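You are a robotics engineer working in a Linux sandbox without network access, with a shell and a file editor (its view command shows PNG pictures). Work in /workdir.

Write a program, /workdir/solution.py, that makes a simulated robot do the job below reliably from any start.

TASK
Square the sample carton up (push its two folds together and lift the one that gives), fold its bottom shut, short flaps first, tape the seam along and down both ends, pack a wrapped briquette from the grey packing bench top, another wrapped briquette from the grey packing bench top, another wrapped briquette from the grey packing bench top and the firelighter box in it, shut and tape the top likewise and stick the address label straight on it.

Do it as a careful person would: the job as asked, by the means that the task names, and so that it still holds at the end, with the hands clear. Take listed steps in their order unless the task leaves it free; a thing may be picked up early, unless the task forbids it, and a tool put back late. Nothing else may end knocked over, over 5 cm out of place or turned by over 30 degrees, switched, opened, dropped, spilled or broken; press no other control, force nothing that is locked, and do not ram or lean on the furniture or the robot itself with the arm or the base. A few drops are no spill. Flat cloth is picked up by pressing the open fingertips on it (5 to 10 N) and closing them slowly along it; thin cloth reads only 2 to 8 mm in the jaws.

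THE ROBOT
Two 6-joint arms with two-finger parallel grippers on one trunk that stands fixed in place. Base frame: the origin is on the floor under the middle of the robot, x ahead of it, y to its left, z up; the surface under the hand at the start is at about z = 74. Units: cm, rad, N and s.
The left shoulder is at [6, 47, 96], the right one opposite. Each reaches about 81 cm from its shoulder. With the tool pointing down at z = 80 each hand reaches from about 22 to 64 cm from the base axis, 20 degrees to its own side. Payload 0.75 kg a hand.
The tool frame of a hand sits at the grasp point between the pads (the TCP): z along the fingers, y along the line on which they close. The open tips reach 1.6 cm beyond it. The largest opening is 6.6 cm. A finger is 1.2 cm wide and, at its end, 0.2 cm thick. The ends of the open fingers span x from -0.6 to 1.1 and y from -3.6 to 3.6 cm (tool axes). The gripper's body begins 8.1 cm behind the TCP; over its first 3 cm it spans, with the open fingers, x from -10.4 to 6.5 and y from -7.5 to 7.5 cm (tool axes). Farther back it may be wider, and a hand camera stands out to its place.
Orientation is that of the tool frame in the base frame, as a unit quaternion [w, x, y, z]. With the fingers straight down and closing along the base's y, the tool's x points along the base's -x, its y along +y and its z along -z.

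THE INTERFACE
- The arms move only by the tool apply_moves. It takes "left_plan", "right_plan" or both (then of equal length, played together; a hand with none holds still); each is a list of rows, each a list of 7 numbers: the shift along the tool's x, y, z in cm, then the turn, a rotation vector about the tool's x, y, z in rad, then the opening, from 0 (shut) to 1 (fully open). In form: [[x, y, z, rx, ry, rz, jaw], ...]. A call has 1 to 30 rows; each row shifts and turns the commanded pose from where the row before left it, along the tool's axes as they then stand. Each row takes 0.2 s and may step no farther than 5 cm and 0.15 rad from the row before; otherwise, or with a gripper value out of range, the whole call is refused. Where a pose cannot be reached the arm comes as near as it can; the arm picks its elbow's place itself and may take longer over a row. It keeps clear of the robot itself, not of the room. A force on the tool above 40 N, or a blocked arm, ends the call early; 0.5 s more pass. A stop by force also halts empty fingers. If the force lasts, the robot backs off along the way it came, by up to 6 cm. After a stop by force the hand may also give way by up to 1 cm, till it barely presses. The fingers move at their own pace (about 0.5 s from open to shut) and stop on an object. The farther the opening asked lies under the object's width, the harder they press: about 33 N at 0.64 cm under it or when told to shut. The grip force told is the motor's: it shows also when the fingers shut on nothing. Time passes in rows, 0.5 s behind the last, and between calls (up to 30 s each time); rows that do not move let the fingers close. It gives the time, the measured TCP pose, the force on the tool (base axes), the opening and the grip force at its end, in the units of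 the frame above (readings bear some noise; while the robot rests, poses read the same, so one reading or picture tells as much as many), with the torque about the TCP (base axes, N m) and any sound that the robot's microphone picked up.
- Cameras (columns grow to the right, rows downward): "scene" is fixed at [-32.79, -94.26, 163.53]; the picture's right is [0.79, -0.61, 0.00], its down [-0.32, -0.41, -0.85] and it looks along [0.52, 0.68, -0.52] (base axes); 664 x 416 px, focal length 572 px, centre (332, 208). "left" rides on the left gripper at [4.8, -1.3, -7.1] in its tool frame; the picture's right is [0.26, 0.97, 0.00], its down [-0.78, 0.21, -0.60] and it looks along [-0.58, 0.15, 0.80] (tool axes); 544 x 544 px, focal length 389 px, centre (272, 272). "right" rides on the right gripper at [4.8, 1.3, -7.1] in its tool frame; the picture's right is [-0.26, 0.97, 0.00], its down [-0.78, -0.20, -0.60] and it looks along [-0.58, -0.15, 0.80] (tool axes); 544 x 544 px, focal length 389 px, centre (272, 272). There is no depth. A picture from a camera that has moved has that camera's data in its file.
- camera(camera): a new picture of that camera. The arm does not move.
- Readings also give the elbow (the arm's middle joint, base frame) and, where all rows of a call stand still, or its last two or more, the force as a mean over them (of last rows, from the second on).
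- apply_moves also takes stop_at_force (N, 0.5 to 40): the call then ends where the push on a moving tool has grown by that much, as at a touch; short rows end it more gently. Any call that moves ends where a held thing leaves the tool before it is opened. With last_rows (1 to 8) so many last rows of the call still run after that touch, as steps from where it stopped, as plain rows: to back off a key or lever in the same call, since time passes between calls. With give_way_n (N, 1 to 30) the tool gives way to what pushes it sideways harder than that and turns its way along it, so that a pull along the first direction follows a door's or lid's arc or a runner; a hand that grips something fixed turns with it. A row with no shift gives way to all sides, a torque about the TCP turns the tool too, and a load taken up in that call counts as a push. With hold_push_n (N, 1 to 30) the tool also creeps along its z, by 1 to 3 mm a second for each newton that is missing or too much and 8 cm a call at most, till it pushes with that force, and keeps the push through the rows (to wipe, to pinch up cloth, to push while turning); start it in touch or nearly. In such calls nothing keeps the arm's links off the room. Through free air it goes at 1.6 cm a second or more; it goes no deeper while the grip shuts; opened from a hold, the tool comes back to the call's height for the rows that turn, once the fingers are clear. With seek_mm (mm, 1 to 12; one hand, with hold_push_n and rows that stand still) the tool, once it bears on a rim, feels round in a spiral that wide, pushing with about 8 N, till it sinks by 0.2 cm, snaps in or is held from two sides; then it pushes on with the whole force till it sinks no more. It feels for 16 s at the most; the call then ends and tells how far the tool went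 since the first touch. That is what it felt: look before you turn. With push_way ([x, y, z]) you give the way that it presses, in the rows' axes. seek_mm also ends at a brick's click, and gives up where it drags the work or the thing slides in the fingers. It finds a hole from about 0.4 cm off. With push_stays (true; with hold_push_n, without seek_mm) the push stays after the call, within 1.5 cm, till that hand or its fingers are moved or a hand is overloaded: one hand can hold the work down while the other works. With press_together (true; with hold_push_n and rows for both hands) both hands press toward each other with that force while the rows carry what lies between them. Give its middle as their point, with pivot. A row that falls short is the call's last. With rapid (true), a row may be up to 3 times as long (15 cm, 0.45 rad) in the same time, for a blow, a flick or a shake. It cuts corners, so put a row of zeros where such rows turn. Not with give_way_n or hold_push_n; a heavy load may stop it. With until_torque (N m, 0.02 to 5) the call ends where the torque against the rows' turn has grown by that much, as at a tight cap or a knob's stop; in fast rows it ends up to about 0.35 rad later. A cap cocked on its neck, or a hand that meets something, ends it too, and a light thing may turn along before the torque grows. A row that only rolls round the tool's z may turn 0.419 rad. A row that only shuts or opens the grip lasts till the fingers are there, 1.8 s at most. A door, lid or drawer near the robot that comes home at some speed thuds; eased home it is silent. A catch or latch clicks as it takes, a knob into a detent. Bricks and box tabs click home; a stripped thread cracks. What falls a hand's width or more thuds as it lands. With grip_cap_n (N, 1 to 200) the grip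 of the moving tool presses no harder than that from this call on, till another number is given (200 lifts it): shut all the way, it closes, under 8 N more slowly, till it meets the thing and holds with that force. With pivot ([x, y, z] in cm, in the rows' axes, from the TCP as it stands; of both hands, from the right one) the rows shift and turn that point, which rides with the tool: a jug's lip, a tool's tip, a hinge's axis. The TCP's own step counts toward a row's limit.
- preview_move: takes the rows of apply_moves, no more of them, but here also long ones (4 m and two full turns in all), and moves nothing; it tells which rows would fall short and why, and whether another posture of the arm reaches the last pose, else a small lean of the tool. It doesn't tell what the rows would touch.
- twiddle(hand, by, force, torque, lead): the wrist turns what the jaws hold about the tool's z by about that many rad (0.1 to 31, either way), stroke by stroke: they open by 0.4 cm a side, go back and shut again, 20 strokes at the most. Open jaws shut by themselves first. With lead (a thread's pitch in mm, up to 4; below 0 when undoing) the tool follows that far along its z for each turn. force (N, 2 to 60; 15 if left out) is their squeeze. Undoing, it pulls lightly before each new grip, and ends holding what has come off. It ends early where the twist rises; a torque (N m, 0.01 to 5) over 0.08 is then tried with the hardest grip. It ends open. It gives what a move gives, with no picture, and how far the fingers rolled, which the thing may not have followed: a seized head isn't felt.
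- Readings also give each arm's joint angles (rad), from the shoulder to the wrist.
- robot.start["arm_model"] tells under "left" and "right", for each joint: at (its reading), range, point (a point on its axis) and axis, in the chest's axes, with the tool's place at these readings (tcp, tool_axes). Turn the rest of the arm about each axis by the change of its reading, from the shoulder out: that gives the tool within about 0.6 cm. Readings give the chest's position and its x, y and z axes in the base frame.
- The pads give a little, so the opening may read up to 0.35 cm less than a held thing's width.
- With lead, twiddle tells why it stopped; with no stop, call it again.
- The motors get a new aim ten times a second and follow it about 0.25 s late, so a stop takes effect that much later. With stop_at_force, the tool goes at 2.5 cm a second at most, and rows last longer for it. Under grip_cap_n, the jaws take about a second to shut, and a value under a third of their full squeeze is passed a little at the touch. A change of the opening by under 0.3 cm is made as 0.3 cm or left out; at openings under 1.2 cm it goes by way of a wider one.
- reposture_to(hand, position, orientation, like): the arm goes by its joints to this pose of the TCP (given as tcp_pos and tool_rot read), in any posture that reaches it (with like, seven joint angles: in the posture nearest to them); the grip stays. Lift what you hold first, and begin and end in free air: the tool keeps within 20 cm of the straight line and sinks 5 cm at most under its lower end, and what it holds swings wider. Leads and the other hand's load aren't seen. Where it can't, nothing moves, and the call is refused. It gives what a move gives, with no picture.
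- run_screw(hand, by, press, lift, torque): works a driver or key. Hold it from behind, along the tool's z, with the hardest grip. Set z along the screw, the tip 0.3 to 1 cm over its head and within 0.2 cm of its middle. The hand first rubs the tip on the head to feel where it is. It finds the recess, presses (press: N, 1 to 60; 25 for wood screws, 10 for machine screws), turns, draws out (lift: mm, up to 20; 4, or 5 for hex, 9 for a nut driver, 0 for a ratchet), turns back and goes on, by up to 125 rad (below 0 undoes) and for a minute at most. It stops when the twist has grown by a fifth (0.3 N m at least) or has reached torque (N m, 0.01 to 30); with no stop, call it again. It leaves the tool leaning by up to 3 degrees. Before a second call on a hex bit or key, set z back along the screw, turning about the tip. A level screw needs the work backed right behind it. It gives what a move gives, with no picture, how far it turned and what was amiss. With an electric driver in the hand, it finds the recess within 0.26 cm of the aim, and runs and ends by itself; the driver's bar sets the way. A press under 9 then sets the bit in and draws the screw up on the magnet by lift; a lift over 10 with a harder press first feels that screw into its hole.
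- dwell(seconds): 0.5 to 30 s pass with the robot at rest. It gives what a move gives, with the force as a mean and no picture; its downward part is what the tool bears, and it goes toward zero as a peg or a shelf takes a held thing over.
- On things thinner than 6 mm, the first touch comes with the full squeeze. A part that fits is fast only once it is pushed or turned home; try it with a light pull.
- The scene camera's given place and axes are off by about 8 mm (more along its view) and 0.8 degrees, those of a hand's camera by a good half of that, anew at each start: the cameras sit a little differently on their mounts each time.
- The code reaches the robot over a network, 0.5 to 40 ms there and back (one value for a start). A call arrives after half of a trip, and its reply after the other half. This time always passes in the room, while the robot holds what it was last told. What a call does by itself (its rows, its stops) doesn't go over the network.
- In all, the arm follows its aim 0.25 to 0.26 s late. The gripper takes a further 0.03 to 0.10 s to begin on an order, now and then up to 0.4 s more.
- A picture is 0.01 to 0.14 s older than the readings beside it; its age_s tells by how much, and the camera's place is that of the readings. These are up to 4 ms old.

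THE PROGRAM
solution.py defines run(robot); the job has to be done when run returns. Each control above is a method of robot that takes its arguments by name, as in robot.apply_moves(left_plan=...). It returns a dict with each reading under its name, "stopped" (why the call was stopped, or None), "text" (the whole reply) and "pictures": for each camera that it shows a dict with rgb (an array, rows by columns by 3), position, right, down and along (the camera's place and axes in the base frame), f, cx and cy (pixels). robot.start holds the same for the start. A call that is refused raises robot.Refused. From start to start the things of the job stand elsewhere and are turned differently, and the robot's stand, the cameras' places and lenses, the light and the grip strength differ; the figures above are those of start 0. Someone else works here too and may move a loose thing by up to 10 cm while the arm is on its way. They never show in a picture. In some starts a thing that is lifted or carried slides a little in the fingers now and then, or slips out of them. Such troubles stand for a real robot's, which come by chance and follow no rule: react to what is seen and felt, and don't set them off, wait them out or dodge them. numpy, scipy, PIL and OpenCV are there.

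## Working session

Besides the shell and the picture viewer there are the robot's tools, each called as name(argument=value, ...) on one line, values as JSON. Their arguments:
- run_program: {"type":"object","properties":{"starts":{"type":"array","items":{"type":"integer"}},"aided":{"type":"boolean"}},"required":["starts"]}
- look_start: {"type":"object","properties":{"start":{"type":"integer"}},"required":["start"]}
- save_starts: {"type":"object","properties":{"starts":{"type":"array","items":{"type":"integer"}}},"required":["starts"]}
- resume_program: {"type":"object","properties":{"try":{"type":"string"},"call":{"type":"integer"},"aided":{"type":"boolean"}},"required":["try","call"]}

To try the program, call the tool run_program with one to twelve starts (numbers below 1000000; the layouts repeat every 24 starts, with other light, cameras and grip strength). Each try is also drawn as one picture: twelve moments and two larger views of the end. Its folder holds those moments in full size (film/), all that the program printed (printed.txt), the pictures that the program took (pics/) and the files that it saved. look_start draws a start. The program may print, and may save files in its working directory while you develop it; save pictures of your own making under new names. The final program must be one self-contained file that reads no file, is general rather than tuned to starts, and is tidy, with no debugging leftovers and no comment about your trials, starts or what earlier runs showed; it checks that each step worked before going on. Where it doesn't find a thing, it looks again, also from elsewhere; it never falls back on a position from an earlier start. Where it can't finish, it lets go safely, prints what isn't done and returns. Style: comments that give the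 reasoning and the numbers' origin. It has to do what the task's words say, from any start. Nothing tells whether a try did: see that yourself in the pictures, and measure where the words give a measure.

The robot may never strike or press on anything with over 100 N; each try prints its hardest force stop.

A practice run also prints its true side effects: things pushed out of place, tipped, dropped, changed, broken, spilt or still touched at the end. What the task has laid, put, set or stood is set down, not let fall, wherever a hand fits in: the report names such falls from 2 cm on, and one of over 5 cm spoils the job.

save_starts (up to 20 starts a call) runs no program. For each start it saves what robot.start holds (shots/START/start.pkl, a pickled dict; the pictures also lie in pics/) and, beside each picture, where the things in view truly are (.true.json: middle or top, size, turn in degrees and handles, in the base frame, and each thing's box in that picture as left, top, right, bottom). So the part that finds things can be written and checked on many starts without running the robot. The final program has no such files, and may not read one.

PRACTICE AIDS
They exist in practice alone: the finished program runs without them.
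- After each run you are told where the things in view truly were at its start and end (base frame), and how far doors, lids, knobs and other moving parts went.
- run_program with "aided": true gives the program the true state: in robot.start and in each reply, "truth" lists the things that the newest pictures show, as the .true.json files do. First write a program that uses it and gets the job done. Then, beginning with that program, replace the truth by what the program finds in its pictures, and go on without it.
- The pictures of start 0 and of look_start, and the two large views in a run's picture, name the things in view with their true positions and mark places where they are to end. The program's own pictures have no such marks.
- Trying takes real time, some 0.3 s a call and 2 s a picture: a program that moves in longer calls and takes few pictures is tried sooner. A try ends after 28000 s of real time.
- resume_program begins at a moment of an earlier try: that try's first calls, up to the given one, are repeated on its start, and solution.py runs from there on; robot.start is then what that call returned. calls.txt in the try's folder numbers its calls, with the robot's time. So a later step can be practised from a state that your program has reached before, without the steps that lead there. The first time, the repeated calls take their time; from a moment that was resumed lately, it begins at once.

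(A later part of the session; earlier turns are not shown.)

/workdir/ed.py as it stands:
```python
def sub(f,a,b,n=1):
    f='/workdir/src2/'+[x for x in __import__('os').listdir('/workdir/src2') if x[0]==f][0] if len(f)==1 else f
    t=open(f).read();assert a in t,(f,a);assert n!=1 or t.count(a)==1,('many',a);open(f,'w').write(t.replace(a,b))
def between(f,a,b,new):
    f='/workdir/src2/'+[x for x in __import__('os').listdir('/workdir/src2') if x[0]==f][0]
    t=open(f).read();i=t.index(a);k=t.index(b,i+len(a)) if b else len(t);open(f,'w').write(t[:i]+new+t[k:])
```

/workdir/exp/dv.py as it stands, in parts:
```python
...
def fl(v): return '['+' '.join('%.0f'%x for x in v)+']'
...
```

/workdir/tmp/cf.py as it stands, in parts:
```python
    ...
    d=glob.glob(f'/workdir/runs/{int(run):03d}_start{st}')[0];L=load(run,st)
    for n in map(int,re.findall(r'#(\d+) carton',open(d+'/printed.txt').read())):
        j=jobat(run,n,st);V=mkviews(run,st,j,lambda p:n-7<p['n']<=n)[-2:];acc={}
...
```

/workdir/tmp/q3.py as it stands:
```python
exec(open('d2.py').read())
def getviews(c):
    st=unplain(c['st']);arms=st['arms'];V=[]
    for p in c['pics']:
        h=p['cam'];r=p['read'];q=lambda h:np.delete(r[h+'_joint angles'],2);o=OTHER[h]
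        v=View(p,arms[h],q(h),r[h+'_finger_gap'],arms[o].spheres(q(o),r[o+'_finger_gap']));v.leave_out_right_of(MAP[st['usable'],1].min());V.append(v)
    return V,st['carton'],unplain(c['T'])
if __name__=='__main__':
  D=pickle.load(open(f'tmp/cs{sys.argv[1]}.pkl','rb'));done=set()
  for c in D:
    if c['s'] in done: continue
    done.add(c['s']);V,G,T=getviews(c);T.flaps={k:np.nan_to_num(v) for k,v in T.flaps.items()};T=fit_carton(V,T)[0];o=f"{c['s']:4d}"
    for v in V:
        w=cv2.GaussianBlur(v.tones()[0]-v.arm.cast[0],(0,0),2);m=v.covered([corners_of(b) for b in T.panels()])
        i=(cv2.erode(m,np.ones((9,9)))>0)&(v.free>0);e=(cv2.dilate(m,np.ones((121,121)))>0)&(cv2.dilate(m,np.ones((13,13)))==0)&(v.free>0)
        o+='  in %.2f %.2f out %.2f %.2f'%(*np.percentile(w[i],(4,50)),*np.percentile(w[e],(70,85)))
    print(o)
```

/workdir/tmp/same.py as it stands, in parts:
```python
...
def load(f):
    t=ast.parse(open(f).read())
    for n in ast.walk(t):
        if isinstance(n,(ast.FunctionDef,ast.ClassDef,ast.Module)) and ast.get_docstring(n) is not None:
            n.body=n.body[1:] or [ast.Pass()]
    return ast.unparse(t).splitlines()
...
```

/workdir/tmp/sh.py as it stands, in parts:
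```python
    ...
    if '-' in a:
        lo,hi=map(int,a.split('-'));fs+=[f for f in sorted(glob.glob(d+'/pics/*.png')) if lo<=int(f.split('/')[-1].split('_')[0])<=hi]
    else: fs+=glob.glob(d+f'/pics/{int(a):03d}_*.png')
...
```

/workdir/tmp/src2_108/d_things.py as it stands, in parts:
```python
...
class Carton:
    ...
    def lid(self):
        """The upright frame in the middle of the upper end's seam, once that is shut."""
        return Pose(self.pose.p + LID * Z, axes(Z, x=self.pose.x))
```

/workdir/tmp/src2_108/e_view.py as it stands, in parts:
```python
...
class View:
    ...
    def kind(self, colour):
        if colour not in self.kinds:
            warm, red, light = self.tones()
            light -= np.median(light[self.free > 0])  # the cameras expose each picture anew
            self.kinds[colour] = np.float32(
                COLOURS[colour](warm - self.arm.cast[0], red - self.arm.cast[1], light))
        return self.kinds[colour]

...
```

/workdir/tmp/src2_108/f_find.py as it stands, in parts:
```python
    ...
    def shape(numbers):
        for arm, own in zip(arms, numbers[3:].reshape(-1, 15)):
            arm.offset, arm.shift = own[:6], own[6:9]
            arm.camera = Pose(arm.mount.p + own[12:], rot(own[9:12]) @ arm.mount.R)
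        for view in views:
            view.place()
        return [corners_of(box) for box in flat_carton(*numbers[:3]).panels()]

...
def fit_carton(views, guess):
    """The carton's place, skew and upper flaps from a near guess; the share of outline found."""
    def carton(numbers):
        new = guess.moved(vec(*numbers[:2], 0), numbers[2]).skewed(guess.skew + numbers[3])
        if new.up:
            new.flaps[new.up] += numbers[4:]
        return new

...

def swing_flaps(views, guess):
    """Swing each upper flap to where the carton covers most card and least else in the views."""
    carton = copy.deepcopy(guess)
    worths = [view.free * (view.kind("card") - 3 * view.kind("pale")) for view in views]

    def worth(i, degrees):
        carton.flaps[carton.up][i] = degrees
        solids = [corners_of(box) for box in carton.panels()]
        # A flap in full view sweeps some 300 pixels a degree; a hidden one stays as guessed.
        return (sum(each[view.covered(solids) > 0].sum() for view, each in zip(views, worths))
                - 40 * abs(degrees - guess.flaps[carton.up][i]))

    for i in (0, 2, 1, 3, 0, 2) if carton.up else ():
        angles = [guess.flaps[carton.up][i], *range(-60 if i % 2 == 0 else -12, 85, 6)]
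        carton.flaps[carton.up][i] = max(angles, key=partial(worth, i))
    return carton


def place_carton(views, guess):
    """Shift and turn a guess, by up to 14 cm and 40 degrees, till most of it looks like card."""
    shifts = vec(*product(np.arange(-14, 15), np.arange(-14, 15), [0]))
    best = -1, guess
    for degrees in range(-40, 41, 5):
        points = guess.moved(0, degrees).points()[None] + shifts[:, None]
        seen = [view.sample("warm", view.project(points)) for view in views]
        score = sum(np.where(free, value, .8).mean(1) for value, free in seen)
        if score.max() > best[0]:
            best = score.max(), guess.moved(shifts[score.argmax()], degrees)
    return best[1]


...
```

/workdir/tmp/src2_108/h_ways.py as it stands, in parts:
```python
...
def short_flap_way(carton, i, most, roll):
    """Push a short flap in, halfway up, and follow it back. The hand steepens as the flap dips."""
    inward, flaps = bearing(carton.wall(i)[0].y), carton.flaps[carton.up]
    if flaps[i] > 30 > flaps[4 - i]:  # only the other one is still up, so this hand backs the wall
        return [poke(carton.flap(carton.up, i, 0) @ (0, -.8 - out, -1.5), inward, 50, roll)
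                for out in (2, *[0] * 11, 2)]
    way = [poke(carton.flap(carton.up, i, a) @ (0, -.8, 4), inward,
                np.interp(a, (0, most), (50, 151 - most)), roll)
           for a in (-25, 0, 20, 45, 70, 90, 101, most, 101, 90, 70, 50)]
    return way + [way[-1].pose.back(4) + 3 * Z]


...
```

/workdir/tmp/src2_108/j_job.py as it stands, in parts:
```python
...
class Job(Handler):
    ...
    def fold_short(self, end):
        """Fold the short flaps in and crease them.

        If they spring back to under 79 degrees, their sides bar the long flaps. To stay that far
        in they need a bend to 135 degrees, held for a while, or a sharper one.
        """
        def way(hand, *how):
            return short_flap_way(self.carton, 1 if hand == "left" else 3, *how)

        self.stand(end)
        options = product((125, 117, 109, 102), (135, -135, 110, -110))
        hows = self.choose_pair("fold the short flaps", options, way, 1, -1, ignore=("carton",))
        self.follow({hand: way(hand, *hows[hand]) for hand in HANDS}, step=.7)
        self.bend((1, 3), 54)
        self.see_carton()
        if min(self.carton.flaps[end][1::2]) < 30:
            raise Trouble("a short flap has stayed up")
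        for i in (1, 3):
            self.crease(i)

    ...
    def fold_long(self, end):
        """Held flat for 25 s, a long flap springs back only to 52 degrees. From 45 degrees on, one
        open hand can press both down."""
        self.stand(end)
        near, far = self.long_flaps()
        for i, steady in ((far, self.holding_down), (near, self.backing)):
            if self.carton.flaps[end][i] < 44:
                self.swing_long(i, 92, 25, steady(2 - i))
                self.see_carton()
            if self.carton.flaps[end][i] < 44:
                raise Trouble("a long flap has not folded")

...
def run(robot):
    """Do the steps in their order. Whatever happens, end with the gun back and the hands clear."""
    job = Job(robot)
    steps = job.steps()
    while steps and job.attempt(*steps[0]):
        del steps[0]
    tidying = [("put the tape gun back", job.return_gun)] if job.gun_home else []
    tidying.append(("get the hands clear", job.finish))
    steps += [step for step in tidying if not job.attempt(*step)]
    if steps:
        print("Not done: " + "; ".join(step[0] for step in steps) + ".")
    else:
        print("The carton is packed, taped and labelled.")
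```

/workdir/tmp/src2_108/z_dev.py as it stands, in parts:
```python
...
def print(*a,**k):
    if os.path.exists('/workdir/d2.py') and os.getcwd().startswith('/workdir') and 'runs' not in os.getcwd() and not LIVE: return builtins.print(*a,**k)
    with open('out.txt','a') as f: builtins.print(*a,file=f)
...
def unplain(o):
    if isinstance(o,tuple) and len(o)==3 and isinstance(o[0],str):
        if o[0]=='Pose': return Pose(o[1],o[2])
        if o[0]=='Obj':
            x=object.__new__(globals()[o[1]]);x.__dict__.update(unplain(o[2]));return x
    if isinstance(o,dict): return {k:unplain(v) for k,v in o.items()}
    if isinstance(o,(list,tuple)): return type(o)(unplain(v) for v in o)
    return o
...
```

```bash
cd /workdir && cat > tmp/e1.py <<'E'
from ed import *
sub('f','''    worths = [view.free * (view.kind("card") - 3 * view.kind("pale")) for view in views]
''','''    # Card in bluish shade is only half as warm as in the light, and the wall behind it a quarter.
    worths = [view.free * ((view.kind("card") > .25) - 3.0 * (view.kind("pale") > .75))
              for view in views]
''')
E
PYTHONPATH=. python3 tmp/e1.py
cat > tmp/q4.py <<'E'
__name__='x';exec(open('tmp/q3.py').read())
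D=pickle.load(open(f'tmp/cs{sys.argv[1]}.pkl','rb'));n=0;E=[];t=time.time()
for c in D:
    V,G,T=getviews(c)
    C,sh=fit_carton(V,swing_flaps(V,fit_carton(V,G)[0]));e=np.nan_to_num(C.flaps[C.up]-T.flaps[C.up]);tf=T.flaps[C.up]
    if max(tf[::2])>40: e[1::2]=0
    e[1::2]*=tf[1::2]<75
    E.append(e)
    if abs(e).max()>9 or sh<.7: print(c['s'],c['n'],C.up,fl(G.flaps[C.up]),fl(C.flaps[C.up]),fl(tf),'%.2f'%sh,flush=True)
print(len(E),np.percentile(abs(np.array(E)),(50,95,99),axis=0),time.time()-t)
E
(./py tmp/q4.py 0 > tmp/o1 & ./py tmp/q4.py 1 > tmp/o2; wait); cat tmp/o1 tmp/o2
```

```text
58 308 -1 [90 85 90 84] [90 80 90 82] [90 98 90 97] 0.63
58 327 1 [0 0 0 0] [2 -6 3 -0] [1 0 2 1] 0.68
58 351 1 [-44 4 2 -1] [-45 5 3 -1] [-43 0 2 1] 0.66
58 501 1 [-44 54 -1 54] [-44 54 -1 52] [-43 56 -0 49] 0.61
58 519 1 [-44 84 -1 84] [-44 84 -1 85] [-42 81 -0 92] 0.66
58 551 1 [53 84 -0 85] [52 87 0 86] [53 87 -0 88] 0.69
58 577 1 [53 88 53 87] [52 87 53 87] [53 87 52 87] 0.67
58 664 1 [90 87 90 86] [90 87 90 87] [90 90 90 90] 0.63
60 246 -1 [61 97 53 101] [63 97 54 101] [53 98 53 97] 0.83
60 571 1 [-44 54 2 54] [-46 43 1 51] [-43 56 -0 48] 0.72
64 479 1 [-44 54 -1 54] [-43 32 -0 48] [-43 56 0 47] 0.67
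64 515 1 [-44 54 -0 54] [-43 33 1 53] [-43 60 0 52] 0.68
67 365 1 [0 0 0 0] [1 -5 0 -1] [0 0 1 1] 0.65
67 389 1 [-44 -5 0 -1] [-45 5 -1 -2] [-42 0 0 1] 0.64
70 245 -1 [72 81 54 96] [70 81 55 95] [53 96 54 97] 0.86
78 542 1 [-44 84 -0 84] [-43 84 -0 85] [-43 82 -0 84] 0.68
78 619 1 [53 87 53 87] [52 87 54 88] [52 87 52 87] 0.64
78 716 1 [90 90 90 86] [90 90 90 86] [90 90 90 90] 0.64
81 549 -1 [90 85 90 88] [90 85 90 88] [90 97 90 98] 0.65
81 763 1 [-44 54 1 54] [-43 43 1 45] [-42 55 -0 43] 0.76
86 136 -1 [-1 54 3 54] [1 56 -1 53] [-1 54 -2 50] 0.70
86 152 -1 [-0 84 -1 84] [-1 85 -0 84] [-1 98 -1 98] 0.69
86 178 -1 [-2 86 53 84] [-0 86 52 85] [-1 97 53 98] 0.66
86 286 -1 [90 87 90 86] [90 87 90 83] [90 97 90 97] 0.63
86 316 1 [0 0 0 0] [1 -5 3 1] [1 -0 1 -0] 0.61
86 346 1 [-44 -1 2 1] [-44 2 2 1] [-42 -0 1 -0] 0.59
86 490 1 [-44 54 0 54] [-44 49 -0 53] [-42 55 -0 50] 0.59
86 508 1 [-43 84 -0 84] [-43 85 -0 86] [-42 83 -0 84] 0.61
86 545 1 [53 88 -1 86] [52 87 1 88] [52 88 0 87] 0.56
86 577 1 [52 88 53 85] [53 88 54 86] [52 88 53 88] 0.59
86 645 1 [90 86 90 84] [90 87 90 85] [90 90 90 90] 0.53
89 608 1 [53 86 53 85] [53 87 52 85] [52 88 53 88] 0.67
89 701 1 [90 88 90 86] [90 87 90 86] [90 90 90 90] 0.66
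93 170 -1 [0 0 0 0] [8 -5 -0 3] [1 0 0 0] 0.65
93 196 -1 [2 84 -2 84] [4 85 -2 84] [-1 96 -1 97] 0.63
93 222 -1 [1 85 53 84] [3 85 41 85] [1 96 53 97] 0.73
93 248 -1 [54 85 55 83] [55 88 54 83] [53 96 53 96] 0.59
93 331 -1 [90 86 90 81] [90 86 90 81] [90 96 90 96] 0.65
93 358 1 [0 0 0 0] [5 -4 5 0] [1 0 1 -0] 0.69
93 571 1 [-46 84 2 84] [-48 85 4 85] [-43 82 -0 85] 0.65
93 604 1 [53 85 2 86] [53 87 4 88] [53 87 1 87] 0.69
93 630 1 [52 86 53 88] [53 89 55 88] [52 87 53 87] 0.41
93 726 1 [90 87 90 89] [90 88 90 89] [90 90 90 90] 0.45
93 781 1 [90 86 90 89] [90 88 90 89] [90 90 90 90] 0.51
96 216 -1 [1 85 53 84] [1 85 59 84] [-0 97 53 97] 0.66
96 354 1 [0 0 0 0] [1 -4 2 -3] [1 0 1 -0] 0.69
99 527 1 [-44 84 1 84] [-44 84 3 85] [-43 84 1 83] 0.70
99 558 1 [53 84 1 85] [56 87 3 85] [53 88 1 86] 0.66
99 584 1 [55 87 53 86] [56 86 62 87] [53 88 53 88] 0.69
99 715 1 [90 87 90 86] [90 86 90 87] [90 90 90 90] 0.65
104 322 -1 [90 87 90 87] [90 87 90 87] [90 97 90 97] 0.00
104 429 1 [-44 -3 1 -1] [-45 7 3 -1] [-43 0 1 -0] 0.59
104 629 1 [-46 84 0 84] [-45 85 -0 86] [-43 82 0 84] 0.64
104 661 1 [53 85 0 86] [53 87 1 88] [53 87 0 87] 0.65
104 693 1 [53 87 53 85] [54 88 53 86] [53 87 53 87] 0.59
116 303 -1 [90 86 90 85] [90 85 90 85] [90 97 90 97] 0.67
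116 347 1 [-42 5 4 -4] [-42 -2 3 -5] [-42 -0 2 0] 0.66
116 538 1 [-43 84 -1 84] [-42 84 0 86] [-42 82 -0 85] 0.64
116 571 1 [53 84 0 86] [51 86 -0 87] [53 87 1 87] 0.67
116 687 1 [90 88 90 84] [90 86 90 78] [90 90 90 90] 0.69
116 720 1 [90 87 90 85] [90 86 90 79] [90 90 90 90] 0.69
127 219 -1 [-0 85 53 85] [-0 85 44 83] [-0 98 53 97] 0.77
127 352 1 [0 0 0 0] [3 -7 1 -3] [0 0 2 0] 0.55
127 383 1 [-44 -2 2 1] [-44 -2 1 -4] [-43 0 1 0] 0.54
127 579 1 [-44 84 -0 84] [-45 86 -0 86] [-43 82 -1 85] 0.67
135 489 1 [-44 54 -2 54] [-44 36 -1 47] [-43 57 -1 45] 0.75
144 174 -1 [0 54 3 54] [-1 46 -1 54] [-2 55 -2 47] 0.85
144 380 1 [0 0 0 0] [2 -8 3 -1] [0 0 1 0] 0.59
146 528 1 [-45 54 3 54] [-45 34 1 54] [-42 55 1 51] 0.76
146 546 1 [-45 84 2 84] [-44 85 2 85] [-42 85 1 81] 0.66
146 584 1 [53 89 2 84] [52 89 3 85] [51 88 2 86] 0.68
146 616 1 [52 92 53 84] [51 92 58 84] [51 88 52 88] 0.63
146 717 1 [90 93 90 81] [90 93 90 81] [90 90 90 90] 0.69
151 216 -1 [1 85 53 84] [1 85 43 84] [-1 97 53 97] 0.78
151 331 -1 [90 85 90 82] [90 85 90 79] [90 97 90 97] 0.61
151 351 1 [0 0 0 0] [2 -11 3 2] [1 0 1 0] 0.48
151 426 1 [-44 1 2 1] [-42 6 4 2] [-43 2 2 1] 0.56
151 611 1 [-44 54 2 54] [-43 58 3 54] [-43 55 1 51] 0.64
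151 629 1 [-44 84 2 84] [-43 85 2 85] [-42 82 1 84] 0.58
151 660 1 [53 85 2 86] [51 84 3 88] [53 87 1 87] 0.61
151 686 1 [52 86 53 89] [51 87 52 90] [52 87 52 87] 0.64
154 195 -1 [0 86 53 84] [-2 86 55 83] [-1 96 53 98] 0.70
154 309 -1 [90 87 90 83] [90 84 90 81] [90 96 90 98] 0.66
154 581 1 [53 84 1 86] [53 87 1 88] [53 87 1 87] 0.70
154 607 1 [53 88 54 88] [53 87 54 88] [52 87 52 87] 0.69
154 740 1 [90 88 90 87] [90 87 90 87] [90 90 90 90] 0.62
159 167 -1 [1 84 -0 84] [1 84 -0 85] [0 97 -0 98] 0.70
159 507 1 [-44 54 2 54] [-45 39 2 47] [-43 56 0 44] 0.69
159 556 1 [53 85 0 86] [53 87 0 89] [53 87 0 87] 0.65
159 583 1 [53 87 53 89] [53 88 43 89] [53 87 53 87] 0.70
159 683 1 [90 86 90 89] [90 87 90 88] [90 90 90 90] 0.63
163 127 -1 [0 0 0 0] [-6 -0 1 -2] [-1 -0 -1 1] 0.69
163 187 -1 [-3 85 53 84] [-1 85 52 85] [-1 97 53 97] 0.69
163 516 1 [-44 54 2 54] [-44 46 -0 52] [-44 56 0 51] 0.71
163 534 1 [-45 84 0 84] [-45 84 0 85] [-44 84 0 85] 0.69
163 598 1 [52 87 54 85] [51 87 53 84] [53 88 53 88] 0.70
163 690 1 [90 88 90 85] [90 87 90 84] [90 90 90 90] 0.68
174 740 1 [53 87 53 89] [53 88 54 89] [52 88 52 88] 0.68
179 502 1 [-43 54 1 54] [-43 42 1 54] [-42 56 0 51] 0.70
182 596 1 [53 84 0 86] [53 87 2 89] [53 88 1 87] 0.64
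182 628 1 [52 87 53 88] [52 87 53 89] [52 88 52 88] 0.66
182 731 1 [90 87 90 86] [90 87 90 86] [90 90 90 90] 0.60
182 775 1 [90 86 90 86] [90 88 90 86] [90 90 90 90] 0.65
186 137 -1 [-1 54 3 54] [-0 56 -2 38] [-2 55 -2 50] 0.88
186 685 1 [90 87 90 89] [90 87 90 88] [90 90 90 90] 0.69
190 505 1 [-43 54 1 54] [-43 39 0 46] [-43 56 -0 44] 0.71
190 581 1 [52 86 57 85] [52 87 83 86] [52 87 52 87] 0.75
192 174 -1 [1 54 1 54] [-1 45 -1 54] [-2 56 -2 47] 0.88
192 242 -1 [55 83 55 87] [55 84 56 87] [53 97 53 97] 0.62
192 424 1 [0 0 0 0] [3 -7 6 -0] [1 0 1 -0] 0.66
192 455 1 [-45 -9 4 4] [-45 -16 5 -3] [-43 0 1 -0] 0.69
192 625 1 [-44 84 1 84] [-45 85 1 85] [-43 83 -0 84] 0.59
192 657 1 [53 85 0 86] [53 87 2 87] [53 88 -0 87] 0.70
192 683 1 [53 88 53 89] [54 88 53 89] [53 88 53 88] 0.69
201 329 -1 [90 84 90 88] [90 84 90 88] [91 97 91 98] 0.69
201 524 1 [-44 54 -2 54] [-45 45 -1 46] [-43 55 -1 44] 0.73
201 601 1 [52 85 53 90] [53 85 50 90] [52 88 52 88] 0.69
205 597 1 [55 86 61 85] [56 87 66 84] [53 88 52 88] 0.73
205 687 1 [90 86 90 84] [90 85 90 83] [90 90 90 90] 0.68
207 498 1 [-43 54 2 54] [-44 40 2 50] [-43 58 0 48] 0.76
207 516 1 [-43 84 1 84] [-45 85 3 86] [-43 84 0 85] 0.69
207 548 1 [53 85 1 86] [53 87 1 88] [53 88 0 86] 0.70
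207 575 1 [53 87 46 89] [54 88 47 89] [53 88 53 88] 0.60
207 669 1 [90 87 90 89] [90 87 90 89] [90 90 90 90] 0.69
207 705 1 [90 87 90 89] [90 87 90 88] [90 90 90 90] 0.65
211 548 1 [-46 54 -1 54] [-45 40 0 51] [-42 55 -1 49] 0.73
425 [[ 0.64  0.    0.66  0.  ]
 [ 3.33  8.5   3.35  3.9 ]
 [ 6.29 17.61  9.54  6.01]] 265.79257130622864
56 147 -1 [1 84 0 35] [0 85 1 35] [0 101 0 49] 0.84
59 126 -1 [0 0 0 0] [-1 1 3 -2] [0 0 0 -0] 0.67
59 179 -1 [53 84 -1 85] [53 85 0 85] [53 97 -1 98] 0.65
59 205 -1 [55 87 52 87] [58 87 54 87] [52 97 52 98] 0.64
61 171 -1 [53 86 -1 85] [53 87 -0 85] [52 97 -1 98] 0.70
61 197 -1 [57 87 53 87] [63 87 53 87] [52 97 53 98] 0.74
61 278 -1 [90 87 90 87] [90 87 90 85] [90 97 90 98] 0.67
61 587 1 [53 87 53 87] [53 87 53 87] [52 88 52 88] 0.66
61 679 1 [90 87 90 88] [90 87 90 86] [90 90 90 90] 0.65
74 533 1 [-43 54 0 54] [-43 36 -1 51] [-43 55 -1 50] 0.73
74 551 1 [-43 84 -1 84] [-42 85 -1 85] [-42 85 -1 82] 0.68
74 626 1 [53 87 53 85] [56 86 52 85] [53 88 52 88] 0.67
74 714 1 [90 87 90 85] [90 86 90 85] [90 90 90 90] 0.67
79 234 -1 [3 54 2 54] [3 59 -2 54] [-0 56 -1 44] 0.83
79 302 -1 [53 85 48 86] [56 87 56 86] [53 97 53 98] 0.67
79 420 1 [0 0 0 0] [1 -3 2 -1] [0 0 1 -0] 0.68
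79 674 1 [54 86 53 88] [54 88 55 88] [53 88 53 88] 0.53
87 164 -1 [-2 84 77 84] [-1 84 -1 85] [-1 97 -1 98] 0.69
87 223 -1 [53 95 54 102] [53 95 52 100] [52 97 53 97] 0.64
87 304 -1 [90 95 90 102] [90 95 90 102] [90 97 91 97] 0.66
87 497 1 [-43 54 -1 54] [-45 39 -2 46] [-43 56 -0 44] 0.68
87 515 1 [-44 84 -1 84] [-45 85 -2 87] [-43 82 -0 85] 0.66
87 575 1 [53 86 49 90] [54 86 54 91] [52 87 53 87] 0.64
87 662 1 [90 87 90 89] [90 87 90 89] [90 90 90 90] 0.66
90 319 1 [0 0 0 0] [5 2 0 0] [1 -0 2 -0] 0.70
90 515 1 [-44 84 -0 84] [-45 84 -0 85] [-43 83 -0 82] 0.69
90 572 1 [53 88 53 89] [53 88 54 89] [52 88 52 88] 0.65
90 670 1 [90 89 90 85] [90 89 90 86] [90 90 90 90] 0.63
94 321 1 [0 0 0 0] [5 4 -2 0] [1 0 0 0] 0.66
94 495 1 [-43 54 -0 54] [-44 38 -2 48] [-43 56 -1 46] 0.67
94 544 1 [53 85 -1 85] [54 89 -3 85] [53 88 -1 86] 0.57
94 572 1 [52 87 53 86] [53 88 54 86] [52 88 52 88] 0.68
94 661 1 [90 86 90 86] [90 87 90 86] [90 90 90 90] 0.69
97 145 -1 [0 0 0 0] [0 1 2 -3] [0 -0 -0 0] 0.65
97 516 1 [-45 54 -0 54] [-44 35 -0 51] [-43 56 -0 49] 0.69
97 534 1 [-44 84 -0 84] [-44 85 -0 85] [-43 84 -0 82] 0.66
97 593 1 [53 87 53 86] [52 86 55 86] [53 88 53 88] 0.70
97 685 1 [90 87 90 86] [90 87 90 86] [90 90 90 90] 0.69
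100 178 -1 [-2 86 53 84] [0 86 57 85] [-1 97 52 97] 0.62
100 288 -1 [90 78 90 86] [90 77 90 86] [90 96 90 96] 0.67
100 502 1 [-42 84 0 84] [-43 84 0 85] [-42 82 0 84] 0.69
100 544 1 [53 85 1 85] [55 86 2 86] [53 87 1 87] 0.65
100 570 1 [55 88 54 87] [56 88 54 87] [52 87 53 87] 0.70
100 662 1 [90 89 90 87] [90 89 90 86] [90 90 90 90] 0.69
103 216 -1 [0 85 53 84] [-1 85 42 82] [-1 97 53 97] 0.86
103 242 -1 [53 85 44 81] [53 85 43 82] [53 97 53 97] 0.85
103 347 1 [0 0 0 0] [1 -5 0 -1] [0 0 1 0] 0.63
103 377 1 [-44 -1 1 0] [-44 0 2 -2] [-44 0 1 0] 0.64
103 560 1 [-44 84 1 84] [-44 85 1 85] [-43 81 -0 86] 0.69
103 618 1 [53 86 53 86] [53 87 53 86] [52 87 52 87] 0.67
110 551 1 [53 84 -0 86] [52 86 2 85] [53 88 0 87] 0.69
110 667 1 [90 89 90 87] [90 87 90 86] [90 90 90 90] 0.63
110 717 1 [90 91 90 86] [90 91 90 85] [90 90 90 90] 0.69
117 226 -1 [2 85 53 84] [4 85 39 83] [1 98 53 98] 0.76
117 258 -1 [53 93 54 88] [54 93 47 88] [53 98 53 97] 0.70
117 355 -1 [90 95 90 95] [90 95 90 95] [90 98 90 97] 0.68
117 381 1 [0 0 0 0] [3 -7 2 -1] [0 0 1 -0] 0.67
117 412 1 [-44 -2 3 -0] [-43 4 4 -2] [-41 0 1 -0] 0.60
141 204 -1 [2 85 53 84] [3 85 44 81] [1 97 53 98] 0.64
141 362 -1 [90 86 90 81] [90 82 90 82] [90 97 91 98] 0.61
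141 383 1 [0 0 0 0] [1 -6 2 -5] [0 0 1 -0] 0.50
141 413 1 [-44 -1 2 4] [-41 6 5 4] [-42 0 1 -0] 0.59
141 579 1 [-44 54 2 54] [-43 58 1 53] [-42 56 -1 51] 0.63
141 597 1 [-44 84 2 84] [-43 85 1 86] [-41 84 -1 84] 0.53
141 635 1 [53 89 0 89] [50 89 -0 91] [52 88 -0 86] 0.67
141 661 1 [52 90 53 91] [50 90 53 92] [52 88 53 88] 0.69
141 755 1 [90 90 90 92] [90 90 90 93] [90 90 90 90] 0.68
145 582 1 [53 85 1 85] [53 85 3 85] [53 88 2 87] 0.69
145 615 1 [52 88 46 86] [52 88 47 86] [52 88 52 88] 0.66
145 708 1 [90 89 90 86] [90 89 90 86] [90 90 90 90] 0.65
149 546 1 [-45 84 1 84] [-45 85 2 86] [-43 85 0 84] 0.70
153 157 -1 [0 0 0 0] [-2 1 2 0] [-1 0 0 0] 0.66
153 167 -1 [-2 54 1 54] [-2 58 -0 45] [-2 55 -2 42] 0.70
153 183 -1 [-2 84 -1 84] [-1 85 -0 84] [-1 97 -1 98] 0.61
153 209 -1 [-2 85 53 85] [0 82 56 84] [-2 97 53 97] 0.61
153 235 -1 [54 85 53 88] [53 85 54 88] [53 97 52 97] 0.68
153 371 -1 [90 85 90 89] [90 85 90 86] [90 96 90 97] 0.59
153 409 1 [0 0 0 0] [2 -4 3 0] [0 -0 1 1] 0.58
153 440 1 [-44 4 1 -0] [-45 4 3 2] [-42 -0 1 1] 0.66
153 600 1 [-44 54 -1 54] [-45 59 1 47] [-42 56 -1 43] 0.61
153 618 1 [-44 84 -0 84] [-44 85 1 85] [-42 84 -0 85] 0.48
153 658 1 [53 85 -0 89] [53 86 0 91] [52 88 -0 86] 0.62
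153 685 1 [53 87 53 92] [53 86 60 92] [52 88 52 88] 0.52
153 818 1 [90 86 90 90] [90 86 90 90] [90 90 90 90] 0.60
153 870 1 [90 86 90 89] [90 86 90 89] [90 90 90 90] 0.65
156 176 -1 [1 84 1 84] [-1 85 2 85] [0 97 0 98] 0.66
156 202 -1 [-1 85 53 85] [-3 86 53 83] [-1 97 53 98] 0.60
156 228 -1 [53 86 55 85] [52 86 57 82] [53 97 53 98] 0.59
156 319 -1 [90 88 90 85] [90 88 90 82] [90 97 90 97] 0.57
156 339 1 [0 0 0 0] [1 -7 2 -3] [1 0 1 -0] 0.60
156 369 1 [-44 -2 1 2] [-43 3 1 6] [-43 0 0 -0] 0.56
156 554 1 [-44 54 -1 54] [-42 43 -1 51] [-43 56 -1 48] 0.53
156 572 1 [-43 84 -1 84] [-43 85 -0 86] [-43 82 -1 84] 0.54
156 609 1 [53 87 -1 91] [52 86 -0 93] [53 87 -1 87] 0.65
156 642 1 [52 87 53 92] [52 86 55 93] [52 87 53 87] 0.62
156 750 1 [90 87 90 90] [90 87 90 91] [90 90 90 90] 0.52
156 794 1 [90 86 90 89] [90 87 90 90] [90 90 90 90] 0.62
161 166 -1 [-12 84 9 84] [1 84 -3 85] [-1 98 -1 99] 0.69
161 352 1 [-46 3 3 1] [-47 3 4 1] [-43 -0 1 -0] 0.66
161 570 1 [53 84 2 85] [54 88 4 86] [53 88 1 86] 0.54
161 603 1 [54 87 53 85] [53 87 53 86] [52 88 52 88] 0.56
161 705 1 [90 88 90 84] [90 88 90 85] [90 90 90 90] 0.64
161 743 1 [90 89 90 86] [90 89 90 84] [90 90 90 90] 0.69
165 203 -1 [1 85 53 84] [4 85 41 78] [0 97 53 98] 0.76
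165 237 -1 [53 85 47 78] [54 82 54 84] [53 97 53 98] 0.66
165 382 1 [0 0 0 0] [1 -6 3 -1] [0 0 1 -0] 0.66
165 412 1 [-44 -1 2 4] [-45 1 3 4] [-43 0 1 -0] 0.64
165 585 1 [-45 54 0 54] [-44 59 0 52] [-42 57 -1 50] 0.67
165 603 1 [-45 84 1 84] [-45 85 1 85] [-42 83 -1 85] 0.66
172 203 -1 [54 79 54 86] [53 79 55 84] [53 98 53 97] 0.68
172 336 1 [-42 4 2 -2] [-42 2 2 -2] [-42 0 1 -0] 0.70
172 519 1 [-43 84 1 84] [-44 85 1 86] [-42 81 0 83] 0.68
172 582 1 [52 88 53 86] [52 88 54 87] [52 87 52 87] 0.65
172 692 1 [90 91 90 85] [90 91 90 84] [90 90 90 90] 0.62
176 563 1 [53 85 0 87] [53 87 -0 87] [53 87 0 87] 0.67
176 595 1 [52 86 53 87] [53 87 54 86] [52 87 53 87] 0.70
176 701 1 [90 86 90 84] [90 87 90 82] [90 90 90 90] 0.60
176 745 1 [90 85 90 80] [90 86 90 81] [90 90 90 90] 0.65
184 229 -1 [53 85 53 88] [53 85 51 88] [52 97 52 98] 0.68
184 318 -1 [90 88 90 88] [90 88 90 90] [90 97 90 98] 0.65
184 337 1 [0 0 0 0] [4 4 -0 -2] [0 -0 1 0] 0.68
184 546 1 [-45 54 -0 54] [-47 34 2 54] [-43 56 -0 51] 0.69
184 596 1 [53 86 1 85] [53 86 2 85] [52 88 1 86] 0.65
184 623 1 [52 87 53 85] [53 88 52 86] [52 88 52 88] 0.57
184 735 1 [90 88 90 86] [90 88 90 85] [90 90 90 90] 0.69
184 769 1 [90 88 90 86] [90 88 90 86] [90 90 90 90] 0.69
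188 363 1 [0 0 0 0] [2 -10 4 -2] [0 -0 1 0] 0.70
188 555 1 [-43 54 3 54] [-44 57 0 53] [-42 56 1 50] 0.70
188 604 1 [53 84 2 85] [52 86 2 86] [53 87 1 87] 0.68
191 180 -1 [2 85 53 84] [4 86 54 89] [1 97 53 98] 0.68
191 206 -1 [53 86 54 88] [53 86 54 91] [52 97 53 98] 0.64
191 320 1 [0 0 0 0] [5 5 -1 -0] [1 -0 1 -0] 0.69
191 344 1 [-43 4 1 -1] [-45 1 1 -1] [-43 -0 -0 -0] 0.67
191 510 1 [-44 54 1 54] [-46 48 1 49] [-43 57 -0 48] 0.60
191 528 1 [-44 84 0 84] [-45 85 1 85] [-43 84 -0 82] 0.62
191 565 1 [53 88 1 84] [54 88 3 85] [52 88 1 86] 0.56
191 592 1 [54 88 54 85] [53 88 54 86] [52 88 52 88] 0.69
191 681 1 [90 88 90 87] [90 88 90 86] [90 90 90 90] 0.67
191 714 1 [90 88 90 86] [90 88 90 86] [90 90 90 90] 0.65
198 535 1 [-42 54 -1 54] [-43 45 -1 49] [-43 56 -0 47] 0.70
198 553 1 [-43 84 -1 84] [-43 85 -1 86] [-43 84 -0 84] 0.66
198 584 1 [53 85 -1 86] [53 87 -0 88] [53 88 -0 87] 0.64
198 610 1 [53 86 53 89] [53 86 52 90] [53 88 53 88] 0.68
198 749 1 [90 86 90 90] [90 86 90 90] [90 90 90 90] 0.67
198 946 1 [90 86 90 90] [90 87 90 90] [90 90 90 90] 0.67
204 193 -1 [-2 86 53 84] [0 86 55 83] [-2 96 53 97] 0.64
204 219 -1 [53 86 54 85] [53 87 56 85] [53 96 53 97] 0.70
204 329 1 [0 0 0 0] [1 -5 3 -1] [0 0 1 -0] 0.58
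204 359 1 [-45 5 2 2] [-45 7 3 2] [-43 0 0 -0] 0.65
204 530 1 [-44 54 0 54] [-44 44 -0 53] [-43 55 -0 51] 0.75
204 548 1 [-44 84 -0 84] [-44 85 -0 85] [-43 82 -0 83] 0.69
204 585 1 [53 88 -1 86] [52 86 1 87] [53 88 -1 87] 0.58
204 612 1 [52 88 53 87] [53 88 54 88] [52 88 53 88] 0.64
204 716 1 [90 86 90 85] [90 87 90 85] [90 90 90 90] 0.60
206 307 -1 [90 80 90 83] [90 81 90 83] [90 98 91 97] 0.67
206 326 1 [0 0 0 0] [3 -6 0 -1] [1 -0 1 -0] 0.70
206 357 1 [-44 -2 1 1] [-43 4 0 1] [-43 -0 0 -0] 0.64
206 558 1 [-42 54 -0 54] [-43 47 -0 53] [-43 56 0 50] 0.63
206 582 1 [-42 84 -0 84] [-43 84 -0 86] [-43 82 0 86] 0.58
206 619 1 [53 88 -0 84] [53 88 0 86] [53 87 0 87] 0.69
206 651 1 [52 90 53 78] [52 90 61 85] [53 87 53 87] 0.64
206 756 1 [90 92 90 85] [90 92 90 83] [90 90 90 90] 0.61
208 513 1 [-43 54 -0 54] [-42 35 -1 54] [-42 56 -0 53] 0.73
208 589 1 [52 86 54 86] [52 86 54 86] [53 88 53 88] 0.70
210 555 1 [-43 84 1 84] [-44 84 1 85] [-43 83 0 85] 0.69
210 586 1 [53 84 1 85] [53 87 2 86] [52 88 0 87] 0.69
210 612 1 [53 87 53 86] [53 87 54 87] [52 88 53 88] 0.68
210 715 1 [90 88 90 81] [90 88 90 81] [90 90 90 90] 0.62
210 765 1 [90 87 90 81] [90 87 90 82] [90 90 90 90] 0.70
213 205 -1 [-1 85 53 84] [0 85 42 83] [-1 98 53 98] 0.77
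213 629 1 [52 86 53 87] [52 87 54 88] [53 88 53 88] 0.67
433 [[ 0.68  0.    0.6   0.  ]
 [ 3.25  6.29  3.15  3.38]
 [ 4.6  17.26  9.82  6.14]] 265.37893867492676
```

```bash
cd /workdir && cat > tmp/q4.py <<'E'
__name__='x';exec(open('tmp/q3.py').read())
import inspect,re
src=open('src2/f_find.py').read();a=src.index('def swing_flaps');b=src.index('def place_carton');S=src[a:b]
def var(expr,prior=40):
    s=re.sub(r'worths = \[.*?for view in views\]','worths = [view.free*(%s) for view in views]'%expr,S,flags=re.S).replace('40 * abs','%d * abs'%prior);d=dict(globals());exec(s,d);return d['swing_flaps']
B=lambda t:'(view.kind("card")>%f)-3.*(view.kind("pale")>%f)'%(t,1-t)
VAR={'old':var('view.kind("card")-3*view.kind("pale")'),'b25':var(B(.25)),'b42':var(B(.42)),'b42p':var(B(.42),70)}
D=pickle.load(open(f'tmp/cs{sys.argv[1]}.pkl','rb'));R=[]
for c in D:
    G=unplain(c['st'])['carton']
    if G.flaps[G.up][0]>80: continue
    V,G,T=getviews(c);F=fit_carton(V,G)[0];memo={};row={}
    for k,f in VAR.items():
        W=f(V,F);key=tuple(W.flaps[W.up].round(2))
        if key not in memo: memo[key]=fit_carton(V,W)
        C,sh=memo[key];row[k]=(C.flaps[C.up],sh)
    R.append((c['s'],c['n'],G.up,G.flaps[G.up],F.flaps[G.up],T.flaps[G.up],row))
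pickle.dump(R,open(f'tmp/r{sys.argv[1]}.pkl','wb'))
E
cat > tmp/q5.py <<'E'
import pickle,numpy as np
R=sum((pickle.load(open(f'tmp/r{i}.pkl','rb')) for i in(0,1)),[])
for k in R[0][-1]:
    T=np.array([r[5] for r in R]);C=np.array([r[-1][k][0] for r in R]);e=np.nan_to_num(C-T)
    L=abs(e[:,::2]);print(k,len(R),'long>8',(L>8).sum(),'>15',(L>15).sum(),'false unfolded',((T[:,::2]>50)&(C[:,::2]<44)).sum(),'<36:',((T[:,::2]>50)&(C[:,::2]<36)).sum(),'false folded',((T[:,::2]<20)&(C[:,::2]>30)).sum(),'short false up',((T[:,1::2]>40)&(C[:,1::2]<30)).sum(),'<36',((T[:,1::2]>40)&(C[:,1::2]<36)).sum(),'false in',((T[:,1::2]<15)&(C[:,1::2]>25)).sum(),'share %.3f'%np.mean([r[-1][k][1] for r in R]))
T=np.array([r[5] for r in R]);print('true long between',np.sort(T[:,::2][(T[:,::2]>6)&(T[:,::2]<51)]),'true short',np.sort(T[:,1::2][(T[:,1::2]>6)&(T[:,1::2]<43)]))
E
time (./py tmp/q4.py 0 & ./py tmp/q4.py 1; wait); python3 tmp/q5.py
```

```text
Still running in the background as job /tmp/bash_jobs.1000/aa07a4b2d1d2 (pid 20278).
```

```bash
cd /workdir && cat tmp/ex.py tapes.py | cut -c1-260; ls runs/108_start221/pics | head -5; cat runs/108_start221/pics/007_left.json | head -c 600
```

```text
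# extract light-weight views of a batch for offline perception work
exec(open('/workdir/d2.py').read())
import os
run=int(sys.argv[1])
for d in sorted(glob.glob(f'runs/{run:03d}_start*')):
    st=d.split('start')[1];L=load(run,st);out=[]
    for p in L['pics']:
        S=L['states'][p['n']];out.append((p,{k:S.get(k) for k in('arms','things','carton','carton_was','k','held','packed')}))
    pickle.dump(out,open(f'tmp/P{run}_{st}.pkl','wb'))
    ns=[n for n,S in L['states'].items() if S.get('k')==1]
    if ns:
        n=min(ns);S=dict(L['states'][n]);pickle.dump(([x[2] for x in L['log'] if x[0]<=n][-1],S),open(f'tmp/w{st}.pkl','wb'))
# tapes.py RUN [starts glob]: every tape check of a batch, unfolded
exec(open('/workdir/d2.py').read())
import re
def unfolded(V,lid,res=.09):
    u,v=np.meshgrid(np.arange(-21.3,21.3,res),np.arange(7,-7,-res));P=lid@np.stack([np.clip(u,-11.3,11.3),v,-np.maximum(abs(u)-11.3,0)],-1)
    ims=[cv2.remap(w.rgb,np.float32(w.project(P)),None,cv2.INTER_LINEAR) for w in V];im=np.where((u<0)[...,None],*ims)
    for m in (u<-11.3,(u>=-11.3)&(u<0),(u>=0)&(u<11.3),u>=11.3): im[m]/=np.percentile(im[m],97)
    im=np.uint8(255*np.clip(im,0,1)**.8)
    for x in range(-20,21):
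        c=int((np.sign(x)*(abs(x)+.3*(abs(x)>10))+21.3)/res);im[-(12 if abs(x) in(0,11,16) else 4):,c]=(0,0,255)
    im[len(im)//2,::12]=(0,0,255);return im
def stats(V,lid):
    o='';across=vec(-.9,-.3,.3,.9,-6,-5,5,6)[:,None,None]*Y
    for v,line in ((V[0],-11.3*X-np.outer(np.linspace(1.2,3.5,6),Z)),(V[0],np.outer(np.linspace(-10,10,20),X)),(V[1],np.outer(np.linspace(-10,10,20),X)),(V[1],11.3*X-np.outer(np.linspace(1.2,3.5,6),Z))):
        t=v.tones();u=np.float32(v.project(lid@(line+across)))
        for c in t[:2]: w=cv2.remap(np.float32(c),u,None,1);d=w[:4].mean(0)-np.median(w[4:]);o+=' %.2f'%np.percentile(d,20)
        o+=' |'
    return o
ims=[];lab=[];run=int(sys.argv[1])
for st,P in batch(run,*sys.argv[2:]):
    N=[p['n'] for p,S in P];T=open(f'runs/{run:03d}_start{st}/out.txt').read()
    for m in re.finditer(r'#(\d+) carton[^\n]*\n(== 7 |== 16 |  !! #\d+  < wrapped tape>)',T):
        k=N.index(int(m[1]));k0=k-2*(P[k-2][0]['cam']=='left' and P[k-3][0]['cam']=='right' and not P[k-3][1]['held']);V=[pv(*x) for x in P[k0-1:k0+1]];lid=unplain(P[min(k+1,len(P)-1)][1]['carton']).lid
        if os.environ.get('S'): print(st,m[1],stats(V,lid))
        ims.append(unfolded(V,lid));lab.append(f'{st} {m[1]} {m[2][2:5]} {taped(V,lid)}')
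sheet(ims,3,labels=lab)
000_left.json
000_left.png
000_right.json
000_right.png
000_scene.json
{"position": [28.4, 52.83, 115.05], "right": [-0.671, 0.7414, 0.0121], "down": [0.6564, 0.5865, 0.4745], "along": [0.3447, 0.3263, -0.8802], "f": 389.3, "cx": 272.0, "cy": 272.0, "age_s": 0.04}
```

```bash
cd /workdir && cat /tmp/bash_jobs.1000/aa07a4b2d1d2/stdout; ls runs/108_start221/film; grep -n "def held" -r tmp/*.py | head -2; ls -t tmp/*.py | head -20
```

```text
old 717 long>8 29 >15 8 false unfolded 9 <36: 0 false folded 6 short false up 0 <36 8 false in 0 share 0.745
b25 717 long>8 17 >15 2 false unfolded 9 <36: 0 false folded 0 short false up 0 <36 8 false in 0 share 0.746
b42 717 long>8 17 >15 2 false unfolded 9 <36: 0 false folded 0 short false up 0 <36 8 false in 0 share 0.746
b42p 717 long>8 17 >15 2 false unfolded 9 <36: 0 false folded 0 short false up 0 <36 8 false in 0 share 0.746
true long between [10.1] true short [41.6 41.8 41.9 42.6 42.9]
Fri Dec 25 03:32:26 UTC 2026
00_0s.png
01_54s.png
02_101s.png
03_174s.png
04_277s.png
05_456s.png
06_653s.png
07_904s.png
08_1128s.png
09_1399s.png
10_1635s.png
11_1956s.png
tmp/q5.py
tmp/q4.py
tmp/e1.py
tmp/q3.py
tmp/q2.py
tmp/q1.py
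tmp/final_108.py
tmp/gr.py
tmp/gr2.py
tmp/hs.py
tmp/gs3.py
tmp/gs2.py
tmp/gt.py
tmp/gs.py
tmp/e6.py
tmp/fl3.py
tmp/e5.py
tmp/fl2.py
tmp/fl.py
tmp/sh.py
```

```bash
cd /workdir && cat > tmp/e1.py <<'E'
from ed import *
sub('f','''        angles = [guess.flaps[carton.up][i], *range(-60 if i % 2 == 0 else -12, 85, 6)]
''','''        now = guess.flaps[carton.up][i]  # it may have sprung back, but has not folded by itself
        angles = [now, *np.arange(-60 if i % 2 == 0 else -12, np.clip(now, 0, 60) + 25, 6)]
''')
sub('j','''        """Held flat for 25 s, a long flap springs back only to 52 degrees. From 45 degrees on, one
        open hand can press both down."""''','''        """Held flat for 25 s, a long flap springs back only to 52 degrees, from where one open hand
        can press both down. The pictures tell that angle to within 14 degrees."""''')
sub('j','self.carton.flaps[end][i] < 44','self.carton.flaps[end][i] < 38',0)
sub('j','min(self.carton.flaps[end][1::2]) < 30','min(self.carton.flaps[end][1::2]) < 25')
sub('h','flaps[i] > 30 > flaps[4 - i]','flaps[i] > 25 > flaps[4 - i]')
E
PYTHONPATH=. python3 tmp/e1.py
cat > tmp/fg.py <<'E'
# pictures of the held gun in final runs: right camera near lid@(-26,-3,17) with much red
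import sys,glob,cv2,json,numpy as np
ims=[]
for d in sys.argv[1:]:
    r,s=d.split(':')
    for f in sorted(glob.glob(f'runs/{r}_start{s}/pics/*right.png')):
        J=json.load(open(f[:-3]+'json'))
        if J['position'][2]<96 or J['along'][2]<-.25: continue
        im=cv2.resize(cv2.imread(f),None,fx=.48,fy=.48,interpolation=cv2.INTER_AREA);cv2.putText(im,s+' '+f.split('/')[-1][:-10],(4,14),0,.5,(0,255,255));ims.append(im)
c=5
while len(ims)%c: ims.append(0*ims[0])
cv2.imwrite('/workdir/tmp/a.png',np.vstack([np.hstack(ims[i:i+c]) for i in range(0,len(ims),c)]))
E
python3 tmp/fg.py 108:221 108:222
```

```text
(no output)
```

View /workdir/tmp/a.png

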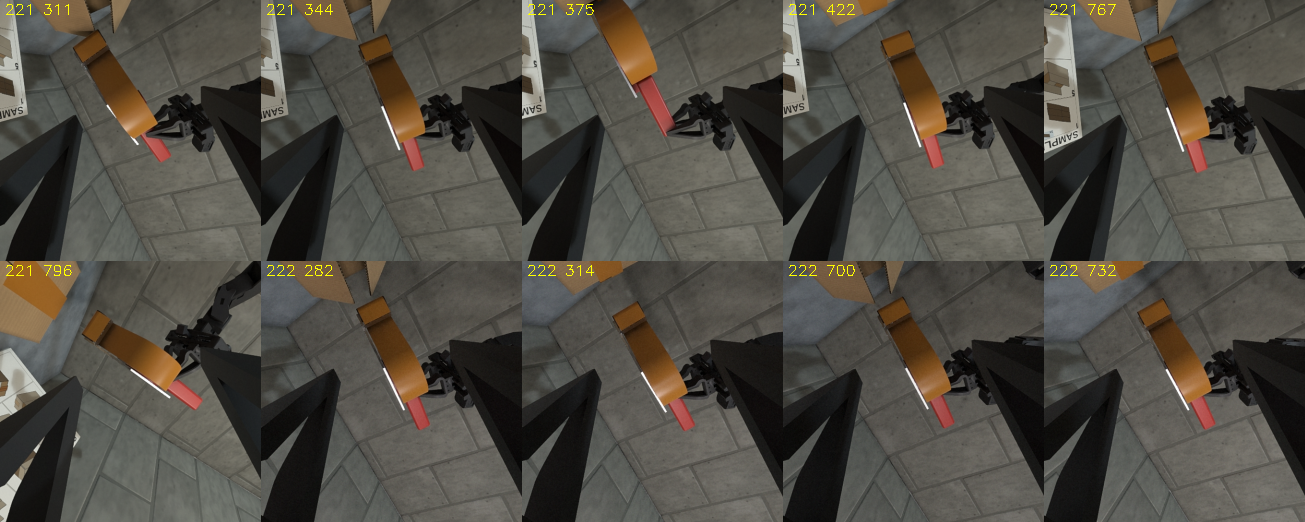

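```bash
cd /workdir && cat > tmp/fe.py <<'E'
# end state of final runs: the last label look and the two views of the last tape check
import sys,glob,cv2,json,numpy as np
ims=[]
for d in sorted(glob.glob(f'runs/{sys.argv[1]}_start*')):
    s=d.split('start')[1]
    if len(sys.argv)>2 and s not in sys.argv[2:]: continue
    try:
        if 'labelled' not in open(d+'/printed.txt').read(): continue
    except OSError: continue
    F=sorted(glob.glob(d+'/pics/*.png'),key=lambda f:int(f.split('/')[-1].split('_')[0]))
    e=cv2.imread(sorted(glob.glob(d+'/film/*.png'))[-1]);h,w=e.shape[:2];e=e[:int(h*.7),int(w*.15):int(w*.15)+int(h*.7)]
    for f,im in [(f,cv2.imread(f)) for f in F[-3:]]+[('end_______',e)]:
        im=cv2.resize(im,(190,190),interpolation=cv2.INTER_AREA);cv2.putText(im,s+' '+f.split('/')[-1].split('_')[0],(4,14),0,.45,(0,255,255));ims.append(im)
c=8
while len(ims)%c: ims.append(0*ims[0])
cv2.imwrite('/workdir/tmp/a.png',np.vstack([np.hstack(ims[i:i+c]) for i in range(0,len(ims),c)]))
E
python3 tmp/fe.py 108
```

```text
(no output)
```

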